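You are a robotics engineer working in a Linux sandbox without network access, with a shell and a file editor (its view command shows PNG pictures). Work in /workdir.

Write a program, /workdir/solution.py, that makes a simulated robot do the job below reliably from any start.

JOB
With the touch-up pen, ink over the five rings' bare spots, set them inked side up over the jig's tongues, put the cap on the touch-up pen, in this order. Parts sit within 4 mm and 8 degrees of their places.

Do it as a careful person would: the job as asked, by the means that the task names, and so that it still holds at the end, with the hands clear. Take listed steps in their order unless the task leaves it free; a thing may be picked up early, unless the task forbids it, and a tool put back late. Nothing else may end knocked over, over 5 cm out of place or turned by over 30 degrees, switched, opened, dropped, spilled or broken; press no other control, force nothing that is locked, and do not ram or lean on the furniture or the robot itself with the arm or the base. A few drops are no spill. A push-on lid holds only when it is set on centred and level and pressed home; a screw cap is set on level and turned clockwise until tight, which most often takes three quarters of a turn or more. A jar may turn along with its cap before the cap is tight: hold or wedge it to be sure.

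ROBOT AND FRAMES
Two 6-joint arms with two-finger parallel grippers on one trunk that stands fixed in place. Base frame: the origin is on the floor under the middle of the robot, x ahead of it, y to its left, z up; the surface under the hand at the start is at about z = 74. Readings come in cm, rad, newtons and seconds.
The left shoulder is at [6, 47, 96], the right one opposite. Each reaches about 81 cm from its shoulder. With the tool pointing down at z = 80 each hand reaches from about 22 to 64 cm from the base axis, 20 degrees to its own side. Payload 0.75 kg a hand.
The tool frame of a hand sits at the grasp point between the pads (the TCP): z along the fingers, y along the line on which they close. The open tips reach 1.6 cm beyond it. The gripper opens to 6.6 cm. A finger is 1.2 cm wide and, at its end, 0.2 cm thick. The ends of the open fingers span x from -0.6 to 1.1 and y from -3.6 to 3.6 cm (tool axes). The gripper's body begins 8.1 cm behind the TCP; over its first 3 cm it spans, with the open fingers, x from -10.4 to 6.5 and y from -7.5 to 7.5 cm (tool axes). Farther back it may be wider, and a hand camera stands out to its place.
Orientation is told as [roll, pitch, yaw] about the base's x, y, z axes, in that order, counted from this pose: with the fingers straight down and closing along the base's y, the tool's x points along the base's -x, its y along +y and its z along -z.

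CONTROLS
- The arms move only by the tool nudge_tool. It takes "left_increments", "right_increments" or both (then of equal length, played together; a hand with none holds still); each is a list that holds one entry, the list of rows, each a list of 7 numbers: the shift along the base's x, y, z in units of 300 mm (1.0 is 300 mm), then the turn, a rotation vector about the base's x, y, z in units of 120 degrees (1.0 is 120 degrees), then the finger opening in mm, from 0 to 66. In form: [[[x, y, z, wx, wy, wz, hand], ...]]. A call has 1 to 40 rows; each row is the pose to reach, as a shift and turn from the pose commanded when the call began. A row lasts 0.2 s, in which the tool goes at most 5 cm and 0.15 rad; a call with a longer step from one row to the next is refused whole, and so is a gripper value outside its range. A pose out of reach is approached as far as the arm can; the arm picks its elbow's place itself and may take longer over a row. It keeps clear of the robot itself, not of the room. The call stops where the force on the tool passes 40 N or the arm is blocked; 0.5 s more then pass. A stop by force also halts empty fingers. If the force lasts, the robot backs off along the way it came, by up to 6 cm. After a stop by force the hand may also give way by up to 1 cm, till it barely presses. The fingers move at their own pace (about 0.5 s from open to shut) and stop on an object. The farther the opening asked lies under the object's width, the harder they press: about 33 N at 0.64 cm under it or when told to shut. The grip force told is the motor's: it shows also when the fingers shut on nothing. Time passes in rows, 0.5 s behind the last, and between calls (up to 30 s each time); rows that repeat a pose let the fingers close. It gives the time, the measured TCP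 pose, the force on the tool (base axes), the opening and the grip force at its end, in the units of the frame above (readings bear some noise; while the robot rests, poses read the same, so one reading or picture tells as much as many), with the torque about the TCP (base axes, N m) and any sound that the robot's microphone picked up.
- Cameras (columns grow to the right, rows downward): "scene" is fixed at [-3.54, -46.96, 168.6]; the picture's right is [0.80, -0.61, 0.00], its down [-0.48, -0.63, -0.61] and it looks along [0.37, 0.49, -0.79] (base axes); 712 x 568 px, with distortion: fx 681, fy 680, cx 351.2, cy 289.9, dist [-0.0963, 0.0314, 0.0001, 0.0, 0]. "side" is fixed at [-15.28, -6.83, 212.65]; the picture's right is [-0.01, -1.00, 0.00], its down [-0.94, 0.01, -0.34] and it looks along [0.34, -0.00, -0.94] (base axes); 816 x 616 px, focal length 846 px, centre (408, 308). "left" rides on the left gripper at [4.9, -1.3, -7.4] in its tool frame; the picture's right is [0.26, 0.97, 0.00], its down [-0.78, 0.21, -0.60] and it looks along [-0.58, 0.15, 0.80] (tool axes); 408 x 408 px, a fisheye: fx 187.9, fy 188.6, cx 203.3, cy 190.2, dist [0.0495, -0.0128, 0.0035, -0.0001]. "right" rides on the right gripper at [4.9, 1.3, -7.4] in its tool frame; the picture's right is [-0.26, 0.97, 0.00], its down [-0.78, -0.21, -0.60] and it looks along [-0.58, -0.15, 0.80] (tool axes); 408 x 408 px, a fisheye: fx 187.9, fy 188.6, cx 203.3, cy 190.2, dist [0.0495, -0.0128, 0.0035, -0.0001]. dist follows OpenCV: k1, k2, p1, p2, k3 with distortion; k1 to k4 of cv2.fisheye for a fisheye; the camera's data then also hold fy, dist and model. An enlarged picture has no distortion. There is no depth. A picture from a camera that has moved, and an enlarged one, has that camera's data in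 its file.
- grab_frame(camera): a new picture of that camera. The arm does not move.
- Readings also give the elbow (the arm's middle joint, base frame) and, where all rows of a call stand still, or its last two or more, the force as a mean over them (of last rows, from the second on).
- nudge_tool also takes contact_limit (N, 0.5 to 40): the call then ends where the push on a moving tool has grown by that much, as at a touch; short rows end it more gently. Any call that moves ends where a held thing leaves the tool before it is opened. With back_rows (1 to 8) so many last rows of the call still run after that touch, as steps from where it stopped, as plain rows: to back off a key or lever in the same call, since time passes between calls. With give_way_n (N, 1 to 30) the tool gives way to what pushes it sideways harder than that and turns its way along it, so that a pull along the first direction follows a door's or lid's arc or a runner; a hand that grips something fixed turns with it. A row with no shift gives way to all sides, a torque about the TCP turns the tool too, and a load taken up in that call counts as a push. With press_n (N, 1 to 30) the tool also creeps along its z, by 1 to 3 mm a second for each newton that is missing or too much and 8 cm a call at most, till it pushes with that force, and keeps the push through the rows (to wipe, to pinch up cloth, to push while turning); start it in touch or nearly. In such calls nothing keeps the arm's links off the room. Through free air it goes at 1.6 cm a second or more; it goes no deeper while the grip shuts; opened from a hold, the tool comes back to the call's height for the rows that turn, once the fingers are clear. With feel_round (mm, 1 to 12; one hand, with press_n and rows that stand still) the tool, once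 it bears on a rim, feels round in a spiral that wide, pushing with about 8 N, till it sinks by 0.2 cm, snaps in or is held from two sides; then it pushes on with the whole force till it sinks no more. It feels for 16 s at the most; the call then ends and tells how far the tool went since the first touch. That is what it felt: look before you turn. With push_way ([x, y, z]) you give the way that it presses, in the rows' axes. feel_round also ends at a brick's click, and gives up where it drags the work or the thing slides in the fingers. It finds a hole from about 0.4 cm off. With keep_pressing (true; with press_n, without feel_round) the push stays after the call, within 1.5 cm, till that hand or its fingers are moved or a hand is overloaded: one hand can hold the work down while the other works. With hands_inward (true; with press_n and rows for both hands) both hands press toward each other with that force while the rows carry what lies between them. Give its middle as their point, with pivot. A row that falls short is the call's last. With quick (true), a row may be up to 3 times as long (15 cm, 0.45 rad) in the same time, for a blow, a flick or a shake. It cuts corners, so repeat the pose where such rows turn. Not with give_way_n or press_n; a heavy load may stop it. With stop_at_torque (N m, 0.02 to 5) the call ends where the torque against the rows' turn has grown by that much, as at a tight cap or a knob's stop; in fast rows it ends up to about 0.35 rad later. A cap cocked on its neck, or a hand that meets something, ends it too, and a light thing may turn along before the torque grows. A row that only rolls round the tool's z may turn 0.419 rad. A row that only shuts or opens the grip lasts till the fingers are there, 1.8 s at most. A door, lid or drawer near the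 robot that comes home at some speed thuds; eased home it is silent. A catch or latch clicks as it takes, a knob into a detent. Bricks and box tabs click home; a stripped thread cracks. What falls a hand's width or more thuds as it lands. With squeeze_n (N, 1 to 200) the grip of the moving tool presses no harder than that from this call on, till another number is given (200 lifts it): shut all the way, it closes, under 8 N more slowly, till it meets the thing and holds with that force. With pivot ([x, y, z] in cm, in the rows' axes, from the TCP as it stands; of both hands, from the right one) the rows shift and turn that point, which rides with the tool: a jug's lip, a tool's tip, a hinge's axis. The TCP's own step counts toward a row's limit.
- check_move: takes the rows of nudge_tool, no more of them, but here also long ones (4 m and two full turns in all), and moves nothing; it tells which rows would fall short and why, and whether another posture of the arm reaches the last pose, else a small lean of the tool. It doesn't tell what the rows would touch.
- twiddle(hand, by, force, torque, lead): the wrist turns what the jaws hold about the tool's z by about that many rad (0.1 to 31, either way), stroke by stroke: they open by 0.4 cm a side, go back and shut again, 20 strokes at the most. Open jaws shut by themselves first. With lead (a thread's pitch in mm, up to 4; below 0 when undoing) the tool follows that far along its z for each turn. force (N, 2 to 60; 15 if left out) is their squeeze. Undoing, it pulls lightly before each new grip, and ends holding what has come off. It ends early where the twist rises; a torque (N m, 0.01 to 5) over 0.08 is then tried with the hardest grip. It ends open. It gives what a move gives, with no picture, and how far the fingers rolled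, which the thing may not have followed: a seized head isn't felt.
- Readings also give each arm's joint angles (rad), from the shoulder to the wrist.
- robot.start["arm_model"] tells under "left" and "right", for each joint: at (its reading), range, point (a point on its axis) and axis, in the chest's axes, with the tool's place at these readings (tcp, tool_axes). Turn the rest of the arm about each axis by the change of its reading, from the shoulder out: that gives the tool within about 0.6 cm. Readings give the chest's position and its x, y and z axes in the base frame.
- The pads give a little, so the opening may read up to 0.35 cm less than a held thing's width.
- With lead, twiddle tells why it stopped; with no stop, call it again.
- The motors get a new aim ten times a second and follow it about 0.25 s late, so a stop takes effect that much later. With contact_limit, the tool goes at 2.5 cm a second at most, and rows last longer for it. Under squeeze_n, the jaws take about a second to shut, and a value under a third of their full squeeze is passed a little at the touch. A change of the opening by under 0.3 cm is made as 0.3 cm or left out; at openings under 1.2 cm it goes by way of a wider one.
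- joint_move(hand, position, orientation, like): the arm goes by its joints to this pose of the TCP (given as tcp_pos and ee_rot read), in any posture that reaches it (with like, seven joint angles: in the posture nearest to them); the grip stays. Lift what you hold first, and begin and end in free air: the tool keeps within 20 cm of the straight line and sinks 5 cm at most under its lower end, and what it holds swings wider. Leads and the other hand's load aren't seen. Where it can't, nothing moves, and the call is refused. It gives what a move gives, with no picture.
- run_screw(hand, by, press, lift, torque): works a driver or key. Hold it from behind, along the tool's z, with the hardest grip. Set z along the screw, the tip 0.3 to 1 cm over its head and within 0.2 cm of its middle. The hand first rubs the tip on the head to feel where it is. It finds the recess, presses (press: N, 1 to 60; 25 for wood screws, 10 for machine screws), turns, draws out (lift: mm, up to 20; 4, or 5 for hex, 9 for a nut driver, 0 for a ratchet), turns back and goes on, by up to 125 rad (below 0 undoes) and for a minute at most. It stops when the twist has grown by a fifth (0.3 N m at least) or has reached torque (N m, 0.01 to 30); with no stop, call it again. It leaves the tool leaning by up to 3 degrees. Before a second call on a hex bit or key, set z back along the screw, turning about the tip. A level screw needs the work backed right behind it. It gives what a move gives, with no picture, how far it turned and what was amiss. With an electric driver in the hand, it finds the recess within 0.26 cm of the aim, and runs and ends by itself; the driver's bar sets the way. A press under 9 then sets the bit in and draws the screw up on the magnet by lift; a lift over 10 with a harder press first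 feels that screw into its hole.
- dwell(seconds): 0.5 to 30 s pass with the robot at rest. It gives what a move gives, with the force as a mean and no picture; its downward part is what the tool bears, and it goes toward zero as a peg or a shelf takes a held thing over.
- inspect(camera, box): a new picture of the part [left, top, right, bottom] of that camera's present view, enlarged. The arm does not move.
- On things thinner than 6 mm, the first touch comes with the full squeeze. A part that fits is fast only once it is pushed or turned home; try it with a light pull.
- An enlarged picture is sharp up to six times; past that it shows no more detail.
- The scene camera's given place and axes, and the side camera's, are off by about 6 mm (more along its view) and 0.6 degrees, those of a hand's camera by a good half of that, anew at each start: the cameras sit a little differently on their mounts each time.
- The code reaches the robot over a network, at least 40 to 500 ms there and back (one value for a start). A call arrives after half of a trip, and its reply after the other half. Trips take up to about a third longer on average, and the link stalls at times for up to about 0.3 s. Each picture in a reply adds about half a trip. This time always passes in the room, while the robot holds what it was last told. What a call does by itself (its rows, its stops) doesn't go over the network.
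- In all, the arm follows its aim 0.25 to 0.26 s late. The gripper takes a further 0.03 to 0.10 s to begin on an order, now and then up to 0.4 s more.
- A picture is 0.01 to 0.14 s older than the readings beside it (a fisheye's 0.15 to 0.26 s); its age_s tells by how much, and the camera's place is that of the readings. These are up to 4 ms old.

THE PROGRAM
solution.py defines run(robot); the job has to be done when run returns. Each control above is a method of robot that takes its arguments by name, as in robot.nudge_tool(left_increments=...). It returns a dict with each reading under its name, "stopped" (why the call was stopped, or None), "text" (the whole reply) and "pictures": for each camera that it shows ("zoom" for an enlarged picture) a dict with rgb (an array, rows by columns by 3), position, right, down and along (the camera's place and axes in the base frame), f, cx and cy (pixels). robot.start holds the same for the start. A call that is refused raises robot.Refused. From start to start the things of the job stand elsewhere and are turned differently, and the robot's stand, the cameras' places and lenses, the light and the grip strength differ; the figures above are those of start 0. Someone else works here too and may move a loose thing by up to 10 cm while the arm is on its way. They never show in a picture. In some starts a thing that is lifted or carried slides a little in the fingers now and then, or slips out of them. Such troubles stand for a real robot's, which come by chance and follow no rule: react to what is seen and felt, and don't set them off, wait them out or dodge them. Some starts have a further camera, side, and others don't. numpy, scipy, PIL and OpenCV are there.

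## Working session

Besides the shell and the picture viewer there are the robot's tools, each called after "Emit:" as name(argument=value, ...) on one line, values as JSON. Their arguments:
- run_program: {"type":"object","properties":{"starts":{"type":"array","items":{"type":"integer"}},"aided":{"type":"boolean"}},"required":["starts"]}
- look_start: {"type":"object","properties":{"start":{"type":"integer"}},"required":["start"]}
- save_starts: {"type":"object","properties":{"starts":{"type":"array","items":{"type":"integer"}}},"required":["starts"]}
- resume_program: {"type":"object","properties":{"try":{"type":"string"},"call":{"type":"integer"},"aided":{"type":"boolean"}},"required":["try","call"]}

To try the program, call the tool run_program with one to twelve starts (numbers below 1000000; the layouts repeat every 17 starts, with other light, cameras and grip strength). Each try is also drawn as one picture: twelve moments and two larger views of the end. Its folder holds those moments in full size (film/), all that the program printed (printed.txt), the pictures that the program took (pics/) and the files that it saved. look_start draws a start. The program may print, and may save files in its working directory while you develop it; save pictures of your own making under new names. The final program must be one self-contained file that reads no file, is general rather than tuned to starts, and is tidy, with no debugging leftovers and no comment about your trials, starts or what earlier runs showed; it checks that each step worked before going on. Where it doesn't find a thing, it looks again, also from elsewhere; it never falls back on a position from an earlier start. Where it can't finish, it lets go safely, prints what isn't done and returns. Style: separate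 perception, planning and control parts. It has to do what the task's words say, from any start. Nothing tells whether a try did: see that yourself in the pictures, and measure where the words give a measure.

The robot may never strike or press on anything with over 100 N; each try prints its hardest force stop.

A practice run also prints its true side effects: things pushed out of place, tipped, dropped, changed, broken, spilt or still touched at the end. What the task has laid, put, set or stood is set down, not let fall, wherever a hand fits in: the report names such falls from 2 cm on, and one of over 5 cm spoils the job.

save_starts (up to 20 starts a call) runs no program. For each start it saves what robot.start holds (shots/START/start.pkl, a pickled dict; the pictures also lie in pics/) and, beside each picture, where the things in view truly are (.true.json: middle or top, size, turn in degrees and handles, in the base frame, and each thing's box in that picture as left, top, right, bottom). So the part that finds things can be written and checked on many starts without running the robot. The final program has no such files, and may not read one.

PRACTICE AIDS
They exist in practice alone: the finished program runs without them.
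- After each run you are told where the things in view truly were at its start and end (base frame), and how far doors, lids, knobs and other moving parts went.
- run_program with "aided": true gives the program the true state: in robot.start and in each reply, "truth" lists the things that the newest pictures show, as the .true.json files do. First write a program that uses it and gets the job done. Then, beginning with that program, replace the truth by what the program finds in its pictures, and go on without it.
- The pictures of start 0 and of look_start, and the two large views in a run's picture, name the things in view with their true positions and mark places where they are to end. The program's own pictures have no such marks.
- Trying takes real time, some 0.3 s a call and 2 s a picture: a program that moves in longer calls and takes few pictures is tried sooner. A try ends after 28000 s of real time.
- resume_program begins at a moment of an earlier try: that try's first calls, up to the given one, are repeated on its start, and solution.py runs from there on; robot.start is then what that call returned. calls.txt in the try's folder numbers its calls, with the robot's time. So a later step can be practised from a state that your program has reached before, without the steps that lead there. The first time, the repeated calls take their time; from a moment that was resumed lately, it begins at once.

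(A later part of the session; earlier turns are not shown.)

```bash
cd /workdir; wc -l src/*.py; cat src/b_perception.py
```

```text
   226 src/a_geometry.py
   669 src/b_perception.py
   407 src/c_planning.py
   310 src/d_control.py
   778 src/e_job.py
  2390 total
from a_geometry import *  # DEV


# ======================================================================================
# Perception
# ======================================================================================

def given_camera(picture):
    """The camera's pose as the robot reads it."""
    axes = np.array([picture[name] for name in ("right", "down", "along")], float).T
    return pose(picture["position"], Rotation.from_matrix(axes).as_matrix())


def finger_corners(opening, side, margin=0.0):
    """Corners of a hull round one finger, in the tool frame."""
    slices = ((1.6 + margin, -0.3, 0.8, 0.2), (-3.3, -1.1, 3.0, 2.4), (-6.5, -1.3, 3.2, 2.6))
    return np.array([(x, side * (opening / 2 + y), z) for z, low, high, thick in slices
                     for x in (low - margin, high + margin) for y in (-margin, thick + margin)])


class View:
    """A hand camera's picture, whole or enlarged, and the pose it was taken from."""

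    def __init__(self, picture, q, tool, mount, opening):
        self.rgb = picture["rgb"].astype(np.float32)
        self.grey = self.rgb.mean(2)
        self.focal = np.array([picture["f"], picture.get("fy", picture["f"])])
        self.centre = np.array([picture["cx"], picture["cy"]])
        self.fisheye = np.array(picture["dist"]) if picture.get("model") == "fisheye" else None
        self.q, self.tool, self.mount, self.opening = q, tool, mount, opening
        self.camera = tool @ mount
        self.clear = self.inside_lens()
        for side in (-1, 1):
            tip, middle, root = apply(tool, finger_corners(opening, side, 0.12)).reshape(3, 4, 3)
            slices = np.r_[np.linspace(tip, middle, 5), [root]]
            for pair in zip(slices, slices[1:]):
                self.clear[self.cover(np.concatenate(pair))] = 0

    @property
    def eye(self):
        return self.camera[:3, 3]

    def seen_from(self, tool, mount=None):
        """The same picture with another idea of where it was taken."""
        view = copy.copy(self)
        view.tool, view.mount = tool, self.mount if mount is None else mount
        view.camera = tool @ view.mount
        return view

    def without(self, corners):
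        """The same picture with the hull of some points left out."""
        view = copy.copy(self)
        view.clear = self.clear * ~self.cover(corners)
        return view

    def project(self, points):
        local = (np.asarray(points, float) - self.eye) @ self.camera[:3, :3]
        if self.fisheye is None:
            return local[..., :2] / np.maximum(local[..., 2:], 0.1) * self.focal + self.centre
        off = np.linalg.norm(local[..., :2], axis=-1)
        angle = np.minimum(np.arctan2(off, local[..., 2]), 1.7)
        radius = angle * np.polyval(np.r_[self.fisheye[::-1], 1], angle**2)
        return local[..., :2] * (radius / (off + 1e-9))[..., None] * self.focal + self.centre

    def rays(self, pixels):
        xy = (np.asarray(pixels, float) - self.centre) / self.focal
        depth = np.ones(xy.shape[:-1] + (1,))
        if self.fisheye is not None:
            angle = radius = np.linalg.norm(xy, axis=-1, keepdims=True) + 1e-9
            for _ in range(6):
                angle = radius / np.polyval(np.r_[self.fisheye[::-1], 1], angle**2)
            xy, depth = xy * np.sin(angle) / radius, np.cos(angle)
        return unit(np.concatenate([xy, depth], -1)) @ self.camera[:3, :3].T

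    def on_level(self, pixels, height):
        rays = self.rays(pixels)
        return self.eye + rays * (height - self.eye[2]) / np.minimum(rays[..., 2:], -1e-3)

    def cover(self, corners):
        """Which pixels the hull of some points covers."""
        mix = np.linspace(0, 1, 5)[:, None, None, None]
        pixels = self.project(mix * corners[:, None] + (1 - mix) * corners).reshape(-1, 2)
        hull = cv2.convexHull(np.clip(pixels, -4000, 4000).astype(np.int32))
        return cv2.fillConvexPoly(np.zeros(self.grey.shape, np.uint8), hull, 1) > 0

    def inside_lens(self):
        """1 where the picture shows neither the lens's rim nor the gripper's body."""
        mask = np.pad(np.ones(np.array(self.grey.shape) - 6, np.uint8), 3)
        if self.fisheye is not None:
            v, u = np.indices(mask.shape)
            across, down = (u - self.centre[0]) / self.focal[0], (v - self.centre[1]) / self.focal[1]
            mask[(np.hypot(across, down) > 1.08) | (down > 0.7)] = 0
        return mask

    def sample(self, image, pixels, order=1):
        return map_coordinates(image, [pixels[..., 1] - 0.5, pixels[..., 0] - 0.5],
                               order=order, mode="nearest")

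    def shows(self, points):
        return self.sample(self.clear, self.project(points), 0) > 0

    def warp(self, image, points):
        """The image at a grid of points in the room."""
        pixels = np.clip(self.project(points) - 0.5, -9999, 9999).astype(np.float32)
        return cv2.remap(image, pixels[..., 0], pixels[..., 1], cv2.INTER_LINEAR)


@dataclass
class Edges:
    """Points on a thing's visible edges, the edges' directions and their brighter sides."""
    points: np.ndarray
    along: np.ndarray
    bright: np.ndarray

    @staticmethod
    def line(a, b, count, bright, trim=0.15):
        a, b = np.array(a, float), np.array(b, float)
        along = unit(b - a)
        points = np.linspace(a + trim * along, b - trim * along, count)
        return Edges(points, np.tile(along, (count, 1)), np.tile(np.array(bright, float), (count, 1)))

    @staticmethod
    def join(parts):
        return Edges(*(np.concatenate([getattr(p, name) for p in parts])
                       for name in ("points", "along", "bright")))

    def where(self, keep):
        return Edges(self.points[keep], self.along[keep], self.bright[keep])


@dataclass
class Fit:
    """A fitted pose, the share and number of its edges found in place, and how well they fit."""
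    pose: np.ndarray
    score: float = 0.0
    count: int = 0
    misfit: float = np.inf
    covariance: np.ndarray = None


def behind_box(points, eye, low, high):
    """Which points a box hides from the eye."""
    sight = eye - points + 1e-9
    a, b = (np.array(low) - points) / sight, (np.array(high) - points) / sight
    enter, leave = np.minimum(a, b).max(1), np.maximum(a, b).min(1)
    return (enter < leave) & (leave > 0.004) & (enter < 1)


def find_edges(view, image, edges, place, width):
    """Search across each edge in view for the step in brightness that belongs to it."""
    edges = edges.where(view.shows(apply(place, edges.points)))
    pixels = view.project(apply(place, edges.points))
    along = unit(view.project(apply(place, edges.points + 0.02 * edges.along)) - pixels)
    normal = np.stack([-along[:, 1], along[:, 0]], 1)
    toward = view.project(apply(place, edges.points + 0.02 * edges.bright)) - pixels
    sign = np.sign((toward * normal).sum(1))[:, None]
    steps = np.arange(-width - 2, width + 2.01, 0.5)
    line = pixels[:, None] + steps[:, None] * normal[:, None]
    profile = sum(view.sample(image, line + k * along[:, None]) for k in (-1.5, 0, 1.5)) / 3
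    slope = 2 * gaussian_filter1d(profile, 1.6, axis=1, order=1, mode="nearest")
    slope = np.where(sign == 0, np.abs(slope), slope * sign) * view.sample(view.clear, line, 0)
    best = 3 + (slope * np.exp(-0.35 * (steps / width) ** 2))[:, 3:-3].argmax(1)
    index = np.arange(len(best))
    for _ in range(2):
        around = np.stack([slope[index, best + k] for k in (-1, 0, 1)], 1)
        best = np.clip(best + around.argmax(1) - 1, 1, len(steps) - 2)
    a, b, c = (slope[index, best + k] for k in (-1, 0, 1))
    offset = steps[best] + 0.5 * np.clip(0.5 * (a - c) / np.minimum(a - 2 * b + c, -1e-6), -1, 1)
    return edges.points, pixels + offset[:, None] * normal, normal, b


def search_widths(view, place, slack, grain=0.0):
    """Narrowing search widths in pixels for a thing that may be slack from its place, down to grain."""
    scale = view.focal[0] / np.linalg.norm(view.eye - place[:3, 3])
    finest = max(2, grain * scale)
    return [width for width in (32, 20, 12, 7, 4) if 1.3 * finest < width < 1.3 * slack * scale] + [1.25 * finest, finest]


def align(views, outline, place, spread, widths, channel=lambda view: view.grey, weakest=2.5):
    """Move a thing's pose till its outline lies on the edges in the views.

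    outline(eye, width) gives the edges as seen from a point of the thing's frame; spread
    says how far the pose may be off, per axis of nudged(); widths are search widths in pixels.
    """
    guess, spread = place, np.maximum(spread, 1e-6)
    for width in widths:
        found, expected = [], 0
        for view in views:
            edges = outline(apply(inverse(place), view.eye), width)
            points, pixels, normal, strength = find_edges(view, channel(view), edges, place, width)
            keep = strength > weakest
            found.append((view, points[keep], pixels[keep], normal[keep]))
            expected += len(points)
        if sum(len(f[1]) for f in found) < 12:
            return Fit(guess)

        def misses(p):
            return np.concatenate([((view.project(apply(p, points)) - pixels) * normal).sum(1)
                                   for view, points, pixels, normal in found])

        scale = max(0.5, 0.2 * width)
        for _ in range(6):
            miss = misses(place)
            slopes = np.stack([misses(nudged(place, 1e-4 * e)) - miss for e in np.eye(6)], 1) / 1e-4
            weighted = slopes.T / (scale**2 + miss**2) / 4
            information = weighted @ slopes + np.diag(spread**-2.0)
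            pull = weighted @ miss + difference(place, guess) / spread**2
            place = nudged(place, -np.linalg.solve(information, pull))
    miss = np.minimum(np.abs(misses(place)), width)
    good = int((miss < 0.5 * width).sum())
    misfit = (miss.sum() + width * (expected - len(miss))) / expected
    return Fit(place, good / expected, good, misfit, np.linalg.inv(information))


def search(view, image, shape, height, yaws, step, share=0.97):
    """Level poses at which a flat dark shape matches the picture, with their match, best first.

    shape(x, y) tells which points are dark and which are to be compared at all.
    """
    reach = 1.4 * (view.eye[2] - height)
    low = np.maximum(view.eye[:2] - reach, WORK_AREA[0])
    high = np.minimum(view.eye[:2] + reach, WORK_AREA[1])
    if (high - low).min() < 8:
        return []
    x, y = np.meshgrid(np.arange(low[0], high[0], step), np.arange(low[1], high[1], step))
    grid = np.stack([x, y, np.full_like(x, height)], -1)
    valid = view.warp(view.clear.astype(np.float32), grid) > 0.99
    if valid.sum() < 200:
        return []
    blur = 0.4 * step * view.focal[0] / (view.eye[2] - height)
    flat = view.warp(cv2.GaussianBlur(image, (0, 0), blur), grid)
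    dark = (1 - flat / np.percentile(flat[valid], 75)) * valid
    u, v = np.meshgrid(*[np.arange(-96, 97) * step] * 2)
    matches = []
    for yaw in yaws:
        inside, compared = shape(np.cos(yaw) * u + np.sin(yaw) * v, np.cos(yaw) * v - np.sin(yaw) * u)
        box = np.ix_(compared.any(1), compared.any(0))

        def total(picture, mask):
            return cv2.filter2D(picture.astype(np.float32), -1, mask[box].astype(np.float32),
                                borderType=cv2.BORDER_CONSTANT)

        count, ones = np.maximum(total(valid, compared), 1), total(valid, inside)
        mean = total(dark, compared) / count
        variance = np.maximum(total(dark**2, compared) - count * mean**2, 0) + count * 0.06**2
        scale = np.sqrt(np.maximum(ones - ones**2 / count, 1) * variance)
        matches.append((total(dark, inside) - ones * mean) / scale * (count > share * compared.sum()))
    best, which = np.max(matches, 0), np.argmax(matches, 0)
    peaks = (best >= cv2.dilate(best, np.ones((21, 21)))) & (best > 0.45)
    found = [(m, flat_pose(*p[:2], yaws[k])) for m, p, k in zip(best[peaks], grid[peaks], which[peaks])]
    return sorted(found, key=lambda entry: -entry[0])


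class Jig:
    """The drying jig. Its frame lies on the table: y along the plate, the label toward -x."""

    HALF = np.array([3.787, 20.525])
    HEIGHT, BEVEL = 0.695, 0.26
    LABEL = (-3.571, -2.249, 9.508)
    TONGUES = np.array([(0.145, 7.6 * k, 0.0) for k in (2, 1, 0, -1, -2)])
    TOP = np.array([0.511, 1.556, 3.016])
    SHOULDER = np.array([0.754, 1.801, 2.646])
    REST = 1.78

    @classmethod
    def outline(cls, eye, width):
        parts = []
        near, far, half = cls.LABEL
        for side in (-1, 1):
            for axis, count in ((0, 50), (1, 12)):
                angle = np.arctan2(cls.HALF[axis] - eye[axis] * side, eye[2])
                middle = cls.BEVEL if angle < 0 else cls.HEIGHT - cls.BEVEL
                ends = np.full((2, 3), middle + cls.BEVEL * np.sin(angle))
                ends[:, axis] = side * (cls.HALF[axis] - cls.BEVEL * (1 - np.cos(angle)))
                ends[:, 1 - axis] = -cls.HALF[1 - axis], cls.HALF[1 - axis]
                parts.append(Edges.line(*ends, count, side * np.eye(3)[axis], 0.4))
            y, x = side * half, far if side > 0 else near
            parts.append(Edges.line((near, y, cls.HEIGHT), (far, y, cls.HEIGHT), 5, (0, -side, 0)))
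            parts.append(Edges.line((x, -half, cls.HEIGHT), (x, half, cls.HEIGHT), 24, (-side, 0, 0)))
            for foot in cls.TONGUES if width < 5 else ():
                a, b = foot + cls.TOP * (side, side, 1), foot + cls.TOP * (side, -side, 1)
                parts.append(Edges.line(a, b, 7, (-side, 0, 0)))
                parts.append(Edges.line(a, foot + cls.TOP * (-side, side, 1), 4, (0, -side, 0)))
        edges = Edges.join(parts)
        hidden = np.zeros(len(edges.points), bool)
        for foot in cls.TONGUES:
            for size in (cls.TOP - 0.03, cls.SHOULDER - 0.08):
                hidden |= behind_box(edges.points, eye, foot - size * (1, 1, 0), foot + size)
        return edges.where(~hidden)

    @classmethod
    def shape(cls, x, y):
        near, far, half = cls.LABEL
        label = (x > near) & (x < far) & (np.abs(y) < half)
        plate, surround = ((np.abs(x) < cls.HALF[0] + rim) & (np.abs(y) < cls.HALF[1] + rim) for rim in (0, 2))
        return plate & ~label, surround

    @classmethod
    def fit(cls, view, place, spread, widths):
        return align([view], cls.outline, place, spread, widths, lambda v: v.rgb[..., 0])

    @classmethod
    def detect(cls, view, guesses=()):
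        """The best fit from the guesses and the likely places, for a camera that may be degrees off."""
        yaws = np.radians(np.arange(-30, 31, 3))
        found = search(view, view.rgb[..., 0], cls.shape, TABLE + cls.HEIGHT, yaws, 0.4, 0.8)
        fits = [cls.fit(view, place @ pose((0, slide, 0)), np.r_[[3] * 3, [0.1] * 3], (16, 10, 6, 4, 2.5, 2))
                for place in [*guesses, *(place for _, place in found[:2])] for slide in (0, -3.5, 3.5)]
< truncated lines 316-403 >
...        swung = view.tool @ nudged(grip, np.r_[0, 0, 0, 0, np.radians(degrees), 0])
            fit = cls.fit(view, cls.fit(view, swung, 0.6, 0.05).pose, 0.2, 0.05)
            best = fit if fit.score > max(best.score, kept.score + 0.08) else best
        return best

    @classmethod
    def detect(cls, view, height=TABLE):
        """Fits of all rings in the picture, each turned the way that suits its bowed bar."""
        fits = []
        yaws = np.radians(np.arange(0, 180, 12))
        for _, place in search(view, view.grey, cls.shape, height + cls.THICK / 2, yaws, 0.2)[:8]:
            ways = [raised(place, height - TABLE) @ pose(axes=rot_z(a)) @ pose((-0.15, 0, 0)) for a in (0, np.pi)]
            fits.append(min((cls.fit(view, way, 0.35) for way in ways), key=lambda fit: fit.misfit))
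        return [fit for fit in fits if fit.score > 0.7]

    @classmethod
    def bare_metal(cls, view, place, brightness=0.4):
        """Points of the ring's top that show as a bright island, in its frame, and the area each stands for.

        The table beside the ring and the sheen along its bars are long, and so are left out.
        """
        step = 0.025
        x, y = np.meshgrid(np.arange(-2.6, 2.9, step), np.arange(-3.6, 3.6, step))
        local = np.stack([x, y, np.full_like(x, cls.THICK)], -1)
        loop = np.r_[cls.HALF_OUTLINE, cls.HALF_OUTLINE[-2::-1] * (1, -1)]
        body = cv2.fillPoly(np.zeros(x.shape, np.uint8), [np.int32((loop - local[0, 0, :2]) / step + 0.5)], 1)
        around = cv2.distanceTransform(1 - body, cv2.DIST_L2, 3) * step > 0.6
        body[(np.abs(x) < cls.HOLE[0]) & (np.abs(y) < cls.HOLE[1])] = 0
        top = cv2.distanceTransform(body, cv2.DIST_L2, 5) * step > 0.14
        grid = apply(place, local)
        grey, seen = view.warp(view.grey, grid), view.warp(view.clear, grid) > 0
        if not (top & seen).any() or not (around & seen).any():
            return local[:0, 0], step**2
        lines = (np.ones((1, 33)), np.ones((33, 1)), np.eye(23), np.eye(23)[::-1])
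        island = grey - np.max([cv2.morphologyEx(grey, cv2.MORPH_OPEN, line.astype(np.uint8)) for line in lines], 0)
        contrast = np.median(grey[around & seen]) - np.median(grey[top & seen])
        return local[top & seen & (island > brightness * contrast)], step**2

    @classmethod
    def spot(cls, view, place):
        """The middle of the bare spot in the ring's frame, or None."""
        points, area = cls.bare_metal(view, place)
        if not len(points):
            return None
        near = np.linalg.norm(points[::5, None] - points, axis=2) < 0.35
        patch = points[near[near.sum(1).argmax()]]
        return patch.mean(0) if len(patch) * area > 0.03 else None

    @classmethod
    def still_bare(cls, view, place, spot):
        """What is left of a known spot, which lies along its bar: its points and its area."""
        points, area = cls.bare_metal(view, place, 0.3)
        half = (0.34, 0.2) if abs(spot[1]) > cls.HOLE[1] else (0.2, 0.34)
        points = points[np.linalg.norm((points - spot)[:, :2] / half, axis=1) < 1]
        return points, len(points) * area


def woodiness(view):
    """How much redder than blue each pixel is, whatever its brightness."""
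    red, blue = view.rgb[..., 0], view.rgb[..., 2]
    return 200 * (red - blue) / (red + blue + 30)


class Holder:
    """The wooden pen holder. Its frame lies under its middle, x toward the high end."""

    HALF = np.array([5.5, 2.985])
    STEP, HIGH, LOW = 0.51, 6.63, 2.2
    HOLE, SOCKET = np.array([3.0, 0, 0.6]), np.array([-3.0, 0, 0.5])
    CAP_LENGTH = 4.1
    CORNERS = box_corners((*-HALF, 0), (*HALF, HIGH))
    BLOCKS = np.array([[(-HALF[0], -HALF[1], 0), (*HALF, LOW)], [(STEP, -HALF[1], 0), (*HALF, HIGH)]])

    @classmethod
    def outline(cls, eye, width):
        length, half = cls.HALF
        side_view = np.array([(-length, 0, 0), (length, 0, 0), (length, 0, cls.HIGH),
                              (cls.STEP, 0, cls.HIGH), (cls.STEP, 0, cls.LOW), (-length, 0, cls.LOW)])
        across = np.array([0, 1.0, 0])
        normals = np.cross(across, unit(np.roll(side_view, -1, 0) - side_view))
        parts = []
        for k, (a, b) in enumerate(zip(side_view, np.roll(side_view, -1, 0))):
            lines = [(a - half * across, a + half * across, normals[k - 1])]
            lines += [(a + s * half * across, b + s * half * across, s * across) for s in (-1, 1)]
            for start, end, other in lines:
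                if (normals[k] @ (eye - start)) * (other @ (eye - start)) < 0:
                    parts.append(Edges.line(start, end, 16, -normals[k] - other, 0.3))
        edges = Edges.join(parts)
        on_wood = [behind_box(edges.points, toward, low + 0.03, high - 0.03)
                   for low, high in cls.BLOCKS for toward in (eye, 2 * edges.points - eye)]
        return edges.where(~np.any(on_wood, axis=0))

    @classmethod
    def fit(cls, view, place, slack=0.5):
        spread = np.r_[slack, slack, 0.2, 0.005, 0.005, slack / 6]
        return align([view], cls.outline, place, spread, search_widths(view, place, slack), woodiness, 1.5)

    @classmethod
    def detect(cls, view):
        """The best fit among the wood-coloured patches in the picture."""
        tone = cv2.GaussianBlur(woodiness(view), (0, 0), 1.2)
        wood = (tone > np.median(tone[view.clear > 0]) + 25) & (view.clear > 0)
        count, labels, stats, middles = cv2.connectedComponentsWithStats(wood.astype(np.uint8))
        fits = [Fit(None)]
        for k in range(1, count):
            middle = view.on_level(middles[k], TABLE + 2.8)
            ray, across, down = view.rays(middles[k] + np.array([(0, 0), (1, 0), (0, 1)]))
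            area = stats[k, cv2.CC_STAT_AREA] * abs(np.cross(across, down) @ ray) * np.sum((middle - view.eye)**2)
            if not (25 < area < 170 and in_work_area(middle)):
                continue
            patch, guesses = labels == k, []
            for yaw in np.radians(np.arange(0, 360, 15)):
                place = flat_pose(*middle[:2], yaw) @ pose((-1, 0, 0))
                cover = np.any([view.cover(apply(place, box_corners(*b))) for b in cls.BLOCKS], 0) & (view.clear > 0)
                guesses.append(((cover & patch).sum() / (cover | patch).sum(), place))
            guesses.sort(key=lambda guess: -guess[0])
            for overlap, place in guesses[:3]:
                for way in (place, place @ pose((2, 0, 0), rot_z(np.pi))) if overlap > 0.5 else ():
                    fits.append(cls.fit(view, way, 1.3))
        return min(fits, key=lambda fit: fit.misfit if fit.count > 70 else np.inf)

    @classmethod
    def holds(cls, view, place, foot):
        """Whether the pen's black rear shows where it does when the nib's end is at this foot."""
        line = apply(place, foot + np.linspace(11, 13.5, 12)[:, None] * UP)
        top = apply(place, [(x, y, cls.HIGH) for x in (1.2, 3, 4.8) for y in (-2.2, 2.2)])
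        red = view.rgb[..., 0]
        return np.median(view.sample(red, view.project(line))) < 0.55 * np.median(view.sample(red, view.project(top)))


class Pen:
    """The touch-up pen. Its frame lies at the nib's end, z toward the rear."""

    LENGTH, RADIUS = 14.1, 0.6
    END, BALL = np.zeros(3), 0.138
    NIB, WIDEST = BALL * UP, 3.2 * UP
    # Height and radius along the front's side; height, radius and brighter side of each change of colour.
    FRONT = np.array([(0.2, 0.166), (0.747, 0.241), (1.0, 0.315), (1.5, 0.421), (2.0, 0.465), (2.6, 0.453)])
    SEAMS = ((0.747, 0.241, 1), (3.316, RADIUS, -1), (3.534, RADIUS, 1))
    BLACK = (-np.inf, 0.747)
    # From, to and half width of the black stretches by which a lying pen is told.
    MARKS = ((0.05, 0.7, 0.06), (3.3, 3.55, 0.3), (9.65, 14.0, 0.35))
    CORNERS = np.array([(r * np.cos(a), r * np.sin(a), z) for a in np.arange(8) * np.pi / 4
                        for r, z in ((0.2, -0.02), (0.26, 0.6), (0.52, 1.6), (0.7, 3.2), (0.75, 9.0))])
    HULL = box_corners((-1, -1, -0.9), (1, 1, 9))

    @classmethod
    def outline(cls, eye, width):
        facing, off = unit(eye * (1, 1, 0)), np.linalg.norm(eye[:2])
        across = np.cross(UP, facing)

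        def outward(angles):
            return np.cos(angles)[:, None] * facing + np.sin(angles)[:, None] * across

        middle = cls.END + cls.BALL * UP
        sight = unit(eye - middle)
        angles = np.linspace(-1.3, 1.3, 14)[:, None]
        out = np.cos(angles) * np.cross(sight, across) * np.sign(np.cross(across, sight)[2]) + np.sin(angles) * across
        parts = [Edges(middle + cls.BALL * out, np.cross(sight, out), out * (middle[2] > cls.BLACK[0]))]
        for z, radius, bright in cls.SEAMS:
            out = outward(np.linspace(-1.1, 1.1, int(27 * radius) + 1))
            parts.append(Edges(radius * out + z * UP, np.cross(UP, out), np.tile(bright * UP, (len(out), 1))))
        for profile in (cls.FRONT, [(3.75, cls.RADIUS), (5.75, cls.RADIUS)]):
            for (z0, r0), (z1, r1) in zip(profile, profile[1:]):
                cosine = (r0 + (r1 - r0) / (z1 - z0) * (eye[2] - z0)) / off
                for out in outward(np.arccos(cosine) * np.array([-1, 1])) if abs(cosine) < 0.9 else ():
                    parts.append(Edges.line(r0 * out + z0 * UP, r1 * out + z1 * UP, int((z1 - z0) / 0.2) + 2,
                                            out * (z1 <= cls.BLACK[1]), 0.08))
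        return Edges.join(parts)

    @classmethod
    def in_fingers(cls, lean, slide, aside=0.0):
        """The pen's pose in the tool frame when it leans so far from the fingers' direction."""
        axes = rot_y(lean + np.pi)
        return pose(axes @ (aside, 0, -slide), axes)

    @staticmethod
    def swung(grip, angle):
        return pose(Fingers.PADS, rot_y(angle)) @ pose(-Fingers.PADS) @ grip

    @staticmethod
    def lean(grip):
        return np.arctan2(-grip[0, 2], -grip[2, 2])

    @classmethod
    def fit(cls, view, grip, slack, depth=None):
        """Fit the held pen in the tool frame, about slack from the given pose, or depth along the fingers."""
        view = view.seen_from(np.eye(4))
        spread = np.r_[slack, slack / 2, depth or slack, 0.015, slack / 8, 1e-4]
        return align([view], cls.outline, grip, spread, search_widths(view, grip, slack), weakest=1.5)

    @classmethod
    def track(cls, view, grip):
        """The best fit of a pen that may have slid and swung a little in the fingers.

        A picture tells the pen's distance poorly, so a pen that seems not to have moved keeps it.
        """
        best = cls.fit(view, grip, 0.1, 0.01)
        for swing, slide in itertools.product((0, -0.025, 0.025, -0.05, 0.05), (0, -0.28, 0.28, -0.56)):
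            if best.score > 0.8:
                break
            fit = cls.fit(view, cls.swung(grip, swing) @ pose((0, 0, slide)), 0.1, 0.05)
            best = fit if fit.score > best.score + 0.02 else best
        return best

    @staticmethod
    def wears_cap(view, grip):
        """Whether the front shows black, as the cap is, and not white like the barrel."""
        view = view.seen_from(np.eye(4))
        front, barrel = (np.median(view.sample(view.grey, view.project(apply(grip, points)))) for points in (
            [(-0.4, y, z) for y in (-0.15, 0.15) for z in (1.4, 1.8, 2.2)],
            [(-0.55, y, z) for y in (-0.25, 0, 0.25) for z in (4.2, 4.6, 5.0)]))
        return front < 0.6 * barrel

    @classmethod
    def detect_held(cls, view, grip):
        """Search the plane between the fingers, far round a grip, for the edges of the pen's black parts."""
        local = view.seen_from(np.eye(4))
        grey = np.log(cv2.GaussianBlur(view.grey, (0, 0), view.focal[0] / 600) + 10)
        shifts = np.array([(x, 0, z) for x in np.arange(-0.6, 0.7, 0.2) for z in np.arange(-4, 3.4, 0.12)])
        found = []
        for angle in np.radians(np.arange(-30, 31, 0.75)):
            swung = cls.swung(grip, angle)
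            edges = cls.outline(apply(inverse(swung), local.eye), 2)
            edges = edges.where(edges.bright.any(1))
            bright, dark = (local.project(apply(swung, edges.points + side * edges.bright + shifts[:, None]))
                            for side in (0.1, -0.1))
            contrast = np.clip(local.sample(grey, bright) - local.sample(grey, dark), -0.3, 0.4)
            match = (contrast * local.sample(local.clear, dark, 0)).mean(1)
            found.append((match.max(), swung @ pose(shifts[match.argmax()])))
        fits = [cls.fit(view, guess, 0.2) for _, guess in sorted(found, key=lambda entry: -entry[0])[:10]]
        return cls.fit(view, max(fits, key=lambda fit: fit.score).pose, 0.1)

    @classmethod
    def lying(cls, x, y, yaw, slope=0.0):
        """The pose of a pen on the table, with its nib at x, y and its rear toward yaw."""
        return pose((x, y, TABLE + cls.RADIUS), rot_z(yaw) @ rot_y(np.pi / 2 - slope))

    @classmethod
    def detect_lying(cls, view):
        """Search the table for the black rear, then round it for the black band and nib; best fit first."""
        def shape(x, y):
            return (np.abs(x) < 2.2) & (np.abs(y) < 0.7), (np.abs(x) < 3.2) & (np.abs(y) < 1.8)

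        grey = np.log(view.grey + 10)
        middle = np.mean(cls.MARKS[-1][:2])
        shifts = np.array([(0, y, z) for y in np.arange(-0.4, 0.41, 0.1) for z in np.arange(-0.8, 0.81, 0.08)])
        marks = [(np.array([(0, y, z) for y in (-half, half) for z in np.linspace(low + 0.06, high - 0.06, 4)]),
                  np.array([(0, y, z) for y in (-half, half) for z in (low - 0.2, high + 0.2)]))
                 for low, high, half in cls.MARKS]
        fits = []
        for _, place in search(view, view.grey, shape, TABLE + cls.RADIUS, np.radians(np.arange(0, 180, 15)), 0.2)[:12]:
            best = Fit(None)
            for degrees in np.r_[-16:16:0.5, 164:196:0.5]:
                guess = cls.lying(*place[:2, 3], yaw_of(place) + np.radians(degrees)) @ pose(-middle * UP)
                if view.shows(apply(guess, [(0, 0, -0.5), (0, 0, 3.4), (0, 0, cls.LENGTH)])).all():
                    contrasts = [np.subtract(*(view.sample(grey, view.project(apply(guess, points + shifts[:, None]))).mean(1)
                                               for points in mark[::-1])) for mark in marks]
                    match = np.prod(np.maximum(contrasts, 0), axis=0) ** (1 / len(marks))
                    if match.max() > best.score:
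                        best = Fit(guess @ pose(shifts[match.argmax()]), match.max())
            fits.append(best)
        return sorted((fit for fit in fits if fit.score > 0.25), key=lambda fit: -fit.score)


class CappedPen(Pen):
    """The pen with its black cap pressed home."""

    END, BALL = -1.0 * UP, 0.58
    WIDEST = np.zeros(3)
    FRONT = np.array([(0.2, 0.65), (3.0, 0.65)])
    SEAMS = ((3.26, Pen.RADIUS, 1), (3.534, Pen.RADIUS, 1))
    BLACK = (0, 3.26)
    CORNERS = Pen.HULL
```

```bash
cd /workdir; sed -n 314,405p src/b_perception.py
```

```text
    BACK, FRONT, REACH = -0.23, 0.75, 1.6
    TIPS = np.array([(BACK + FRONT) / 2, 0, REACH])
    PADS = TIPS - 0.7 * UP

    @classmethod
    def locate(cls, view):
        """The tool's pose as the picture shows it."""
        def outline(eye, width):
            parts = []
            for side in (-1, 1):
                y = side * view.opening / 2
                back, front = np.array([cls.BACK, y, cls.REACH]), np.array([cls.FRONT, y, cls.REACH])
                outer = front + (0, side * 0.2, 0)
                parts += [Edges.line(back, front, 10, UP, 0.12),
                          Edges.line(back, back + (-0.19, 0, -1.0), 8, (-1, 0, 0)),
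                          Edges.line(outer, outer + (0.18, side * 0.47, -1.0), 8, (1, 0, 0))]
            return Edges.join(parts)

        view = copy.copy(view)
        view.clear = view.inside_lens()
        return align([view], outline, view.tool, np.r_[[0.5] * 3, [0.004] * 3], (30, 16, 8, 4, 2, 2))


def rounded_rim(points, outward, rounding, eye, height):
    """Silhouette of an upright wall whose upper and lower edges are rounded so far across and up."""
    sight = eye - points - (0, 0, height / 2)
    across, up = rounding
    angle = np.arctan2(-up * (sight * outward).sum(1), across * sight[:, 2])[:, None]
    middle = np.where(angle < 0, up, height - up)
    return points - outward * across * (1 - np.cos(angle)) + UP * (middle + up * np.sin(angle))


class Ring:
    """A ring. Its frame lies under the middle of its hole, x toward the bowed bar."""

    THICK, OUTER_ROUND, INNER_ROUND = 0.509, (0.247, 0.247), (0.19, 0.19)
    HOLE = np.array([0.821, 1.892])
    HALF_OUTLINE = np.array([
        (-1.602, 0), (-1.594, 0.801), (-1.577, 1.602), (-1.549, 2.208), (-1.428, 2.498),
        (-1.206, 2.657), (-0.9, 2.697), (-0.2, 2.635), (0.502, 2.573), (1.063, 2.502),
        (1.441, 2.328), (1.717, 1.98), (1.844, 1.408), (1.905, 0.701), (1.931, 0)])
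    SPOTS = np.array([(1.35, -0.5), (-0.1, 2.25), (-1.2, -0.9), (0.1, -2.25), (-1.2, 0.7)])
    CORNERS = box_corners((-1.6, -2.7, 0), (1.9, 2.7, THICK))

    @classmethod
    def outline(cls, eye, width):
        loop = np.r_[cls.HALF_OUTLINE, cls.HALF_OUTLINE[-2::-1] * (1, -1)]
        hole = cls.HOLE * np.array([(-1, -1), (1, -1), (1, 1), (-1, 1), (-1, -1)])
        parts = []
        for corners, rounding, trim in ((loop, cls.OUTER_ROUND, 0.1), (hole, cls.INNER_ROUND, 0.3)):
            corners = np.c_[corners, np.zeros(len(corners))]
            edges = Edges.join([Edges.line(a, b, int(np.linalg.norm(b - a) / 0.25) + 1,
                                           np.cross(UP, unit(b - a)), trim)
                                for a, b in zip(corners, corners[1:])])
            edges.points = rounded_rim(edges.points, edges.bright, rounding, eye, cls.THICK)
            parts.append(edges)
        return Edges.join(parts)

    @classmethod
    def shape(cls, x, y):
        outer, surround = ((np.abs(x) / (1.8 + rim))**4 + (np.abs(y) / (2.75 + rim))**4 < 1 for rim in (0, 0.8))
        return outer & ((np.abs(x) > 0.75) | (np.abs(y) > 1.8)), surround

    @classmethod
    def fit(cls, view, place, slack=0.5, tilt=0.01):
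        """Fit a ring about slack from the given pose, and tilted from it by about tilt."""
        spread = np.r_[slack, slack, 0.2, tilt, tilt, slack / 4]
        return align([view], cls.outline, place, spread, search_widths(view, place, slack, 0.1), lambda v: v.rgb[..., 2])

    @classmethod
    def track(cls, view, place, slack, tilt=0.01):
        """The best of the fits with narrow and wide searches."""
        return max((cls.fit(view, place, s, tilt) for s in (slack / 2, slack, 2 * slack)), key=lambda fit: fit.score)

    @classmethod
    def track_held(cls, view, grip):
        """The best fit of a ring that may have slid and swung in the fingers; a change has to fit clearly better."""
        kept = best = cls.fit(view, view.tool @ grip, 0.1, 0.02)
        for degrees in (0, -8, 8, -16, 16, -24, 24, -34, 34, -45, 45):
            if best.score > 0.93:
                break
            swung = view.tool @ nudged(grip, np.r_[0, 0, 0, 0, np.radians(degrees), 0])
            fit = cls.fit(view, cls.fit(view, swung, 0.6, 0.05).pose, 0.2, 0.05)
            best = fit if fit.score > max(best.score, kept.score + 0.08) else best
        return best

    @classmethod
    def detect(cls, view, height=TABLE):
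        """Fits of all rings in the picture, each turned the way that suits its bowed bar."""
        fits = []
        yaws = np.radians(np.arange(0, 180, 12))
```

```bash
cd /workdir; cat src/a_geometry.py
```

```text
"""Ink five rings, set them over the drying jig's tongues, cap the pen.

Lengths are in cm and angles in rad; poses are 4 x 4 matrices. The parts below are
geometry, perception, planning, control and the job itself.
"""
import contextlib
import copy
import itertools
from dataclasses import dataclass, field

import cv2
import numpy as np
from scipy.ndimage import gaussian_filter1d, map_coordinates
from scipy.optimize import least_squares, linear_sum_assignment
from scipy.spatial.transform import Rotation

# ======================================================================================
# Geometry
# ======================================================================================

TABLE = 74.0
UP = np.array([0.0, 0.0, 1.0])
JOINTS = [0, 1, 3, 4, 5, 6]
LEVERS = np.array([60, 60, 45, 28, 28, 26])
HANDS = ("left", "right")
WORK_AREA = np.array([(17.0, -56.0), (76.0, 62.0)])


def unit(v):
    return v / (np.linalg.norm(v, axis=-1, keepdims=True) + 1e-12)


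def wrap(angle):
    return (angle + np.pi) % (2 * np.pi) - np.pi


def rot_y(a):
    c, s = np.cos(a), np.sin(a)
    return np.array([[c, 0, s], [0, 1, 0], [-s, 0, c]])


def rot_z(a):
    c, s = np.cos(a), np.sin(a)
    return np.array([[c, -s, 0], [s, c, 0], [0, 0, 1]])


def turn(vector):
    return cv2.Rodrigues(np.array(vector, float))[0]


def turn_vector(matrix):
    return Rotation.from_matrix(matrix).as_rotvec()


def pose(position=(0, 0, 0), axes=np.eye(3)):
    out = np.eye(4)
    out[:3, :3], out[:3, 3] = axes, position
    return out


def flat_pose(x, y, yaw, z=TABLE):
    return pose((x, y, z), rot_z(yaw))


def levelled(p):
    return flat_pose(*p[:2, 3], yaw_of(p), p[2, 3])


def inverse(p):
    return pose(-p[:3, :3].T @ p[:3, 3], p[:3, :3].T)


def apply(p, points):
    return np.asarray(points, float) @ p[:3, :3].T + p[:3, 3]


def shifted(p, shift):
    return pose(p[:3, 3] + shift, p[:3, :3])


def raised(p, height):
    return shifted(p, height * UP)


def nudged(p, step):
    """The pose shifted by step[:3] and turned about its own origin by step[3:]."""
    return pose(p[:3, 3] + step[:3], turn(step[3:]) @ p[:3, :3])


def difference(a, b):
    """The step for which nudged(b, step) is a."""
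    return np.r_[a[:3, 3] - b[:3, 3], turn_vector(a[:3, :3] @ b[:3, :3].T)]


def yaw_of(p):
    return np.arctan2(p[1, 0], p[0, 0])


def distance(a, b):
    """Level distance between two poses."""
    return np.linalg.norm(a[:2, 3] - b[:2, 3])


def box_corners(low, high):
    return np.array(list(itertools.product(*zip(low, high))), float)


def in_work_area(point):
    return bool(np.all((point[:2] > WORK_AREA[0]) & (point[:2] < WORK_AREA[1])))


def tool_axes(yaw, tilt):
    """Fingers down, leaning by tilt toward the heading yaw, away from the camera."""
    return rot_z(yaw) @ rot_y(np.pi - tilt)


class Chain:
    """Kinematics of one arm, as its motors read it."""

    def __init__(self, model, chest):
        points = np.array(model["point"], float)[JOINTS] + chest
        mirror = np.sign(model["axis"][0][2])
        self.signs = np.array([mirror, 1, 1, mirror, 1, mirror])
        at = self.angles(model["at"])
        upper = points[2] - points[1]
        self.limits = np.sort(np.array(model["range"])[JOINTS] * self.signs[:, None])
        self.shoulder = points[1]
        self.upper = np.linalg.norm(upper)
        self.fore = np.linalg.norm(points[4] - points[2])
        self.hand = np.linalg.norm(np.array(model["tcp"]) + chest - points[4])
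        self.bend = np.arctan2((rot_z(-at[0]) @ upper)[0], upper[2]) - at[1]

    def angles(self, readings):
        return np.array(readings, float)[JOINTS] * self.signs

    def links(self, q):
        """Elbow, wrist and tool pose."""
        waist = rot_z(q[0])
        fore = waist @ rot_y(q[1] + q[2])
        axes = fore @ rot_z(q[3]) @ rot_y(q[4]) @ rot_z(q[5])
        elbow = self.shoulder + self.upper * (waist @ rot_y(q[1] + self.bend))[:, 2]
        wrist = elbow + self.fore * fore[:, 2]
        return elbow, wrist, pose(wrist + self.hand * axes[:, 2], axes)

    def forward(self, q):
        return self.links(q)[2]

    def solve(self, tool):
        """Joint angles with the elbow up and the wrist bent down, or None."""
        reach = tool[:3, 3] - self.hand * tool[:3, 2] - self.shoulder
        span = np.linalg.norm(reach)
        cosine = (span**2 - self.upper**2 - self.fore**2) / (2 * self.upper * self.fore)
        if abs(cosine) >= 1:
            return None
        fold = np.arccos(cosine)
        waist = np.arctan2(reach[1], reach[0])
        lead = np.arctan2(self.fore * np.sin(fold), self.upper + self.fore * cosine)
        upper = np.arccos(reach[2] / span) - lead
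        m = (rot_z(waist) @ rot_y(upper + fold)).T @ tool[:3, :3]
        return np.array([waist, upper - self.bend, fold + self.bend,
                         np.arctan2(m[1, 2], m[0, 2]), np.arccos(np.clip(m[2, 2], -1, 1)),
                         np.arctan2(m[2, 1], -m[2, 0])])


class Calibration:
    """Where the tool and its camera truly are at given joint readings.

    The unknowns are the joints' zero errors, the shoulder's place, the camera's mount and the
    place of the jig. They are fitted to sightings of the jig, which is screwed down.
    """

    SPREAD = np.r_[0.025, 0.01, 0.01, [0.06] * 3, [1.2] * 3, [0.4] * 3, [0.006] * 3, 20, 20, 1]
    NOISE = np.diag(np.r_[0.05, 0.05, 0.06, 0.003, 0.003, 0.002] ** 2)

    def __init__(self, chain, mount):
        self.chain, self.given_mount = chain, mount
        self.reset(None)

    def reset(self, jig):
        """Start afresh; a given jig stays where it is and so ties this arm to the other."""
        self.sightings, self.tips = [], None
        self.first_jig = jig
        self.spread = self.SPREAD * np.r_[[1] * 15, [1 if jig is None else 1e-4] * 3]
        self.adopt(np.zeros(18))

    def adopt(self, values):
        self.values = values
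        self.mount = nudged(self.given_mount, values[9:15])

    @property
    def jig(self):
        return nudged(self.first_jig, np.r_[self.values[15:17], 0, 0, 0, self.values[17]])

    def tool(self, q):
        return shifted(self.chain.forward(q + self.values[:6]), self.values[6:9])

    def camera(self, q):
        return self.tool(q) @ self.mount

    def solve(self, tool):
        q = self.chain.solve(shifted(tool, -self.values[6:9]))
        return None if q is None else q - self.values[:6]

    def learn_jig(self, q, seen, covariance):
        """Add a sighting of the jig, made with the present values."""
        if self.first_jig is None:
            self.first_jig = flat_pose(*seen[:2, 3], yaw_of(seen))
        weight = np.linalg.inv(np.linalg.cholesky(covariance + self.NOISE))
        self.sightings.append((q, inverse(self.camera(q)) @ seen, weight))
        self.refit()

    def learn_tips(self, point, seen):
        """Add where a point of the tool frame was seen, in that frame, with the present values."""
        self.tips = point, apply(inverse(self.mount), seen)
        self.refit()

    def refit(self):
        def residuals(values):
            self.adopt(values)
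            parts = [w @ difference(self.camera(q) @ local, self.jig) for q, local, w in self.sightings]
            if self.tips:
                parts.append((apply(self.mount, self.tips[1]) - self.tips[0]) / 0.01)
            return np.concatenate(parts + [values / self.spread])

        self.adopt(least_squares(residuals, self.values, x_scale=self.spread, loss="soft_l1",
                                 f_scale=2.0, max_nfev=20, ftol=1e-4).x)
```

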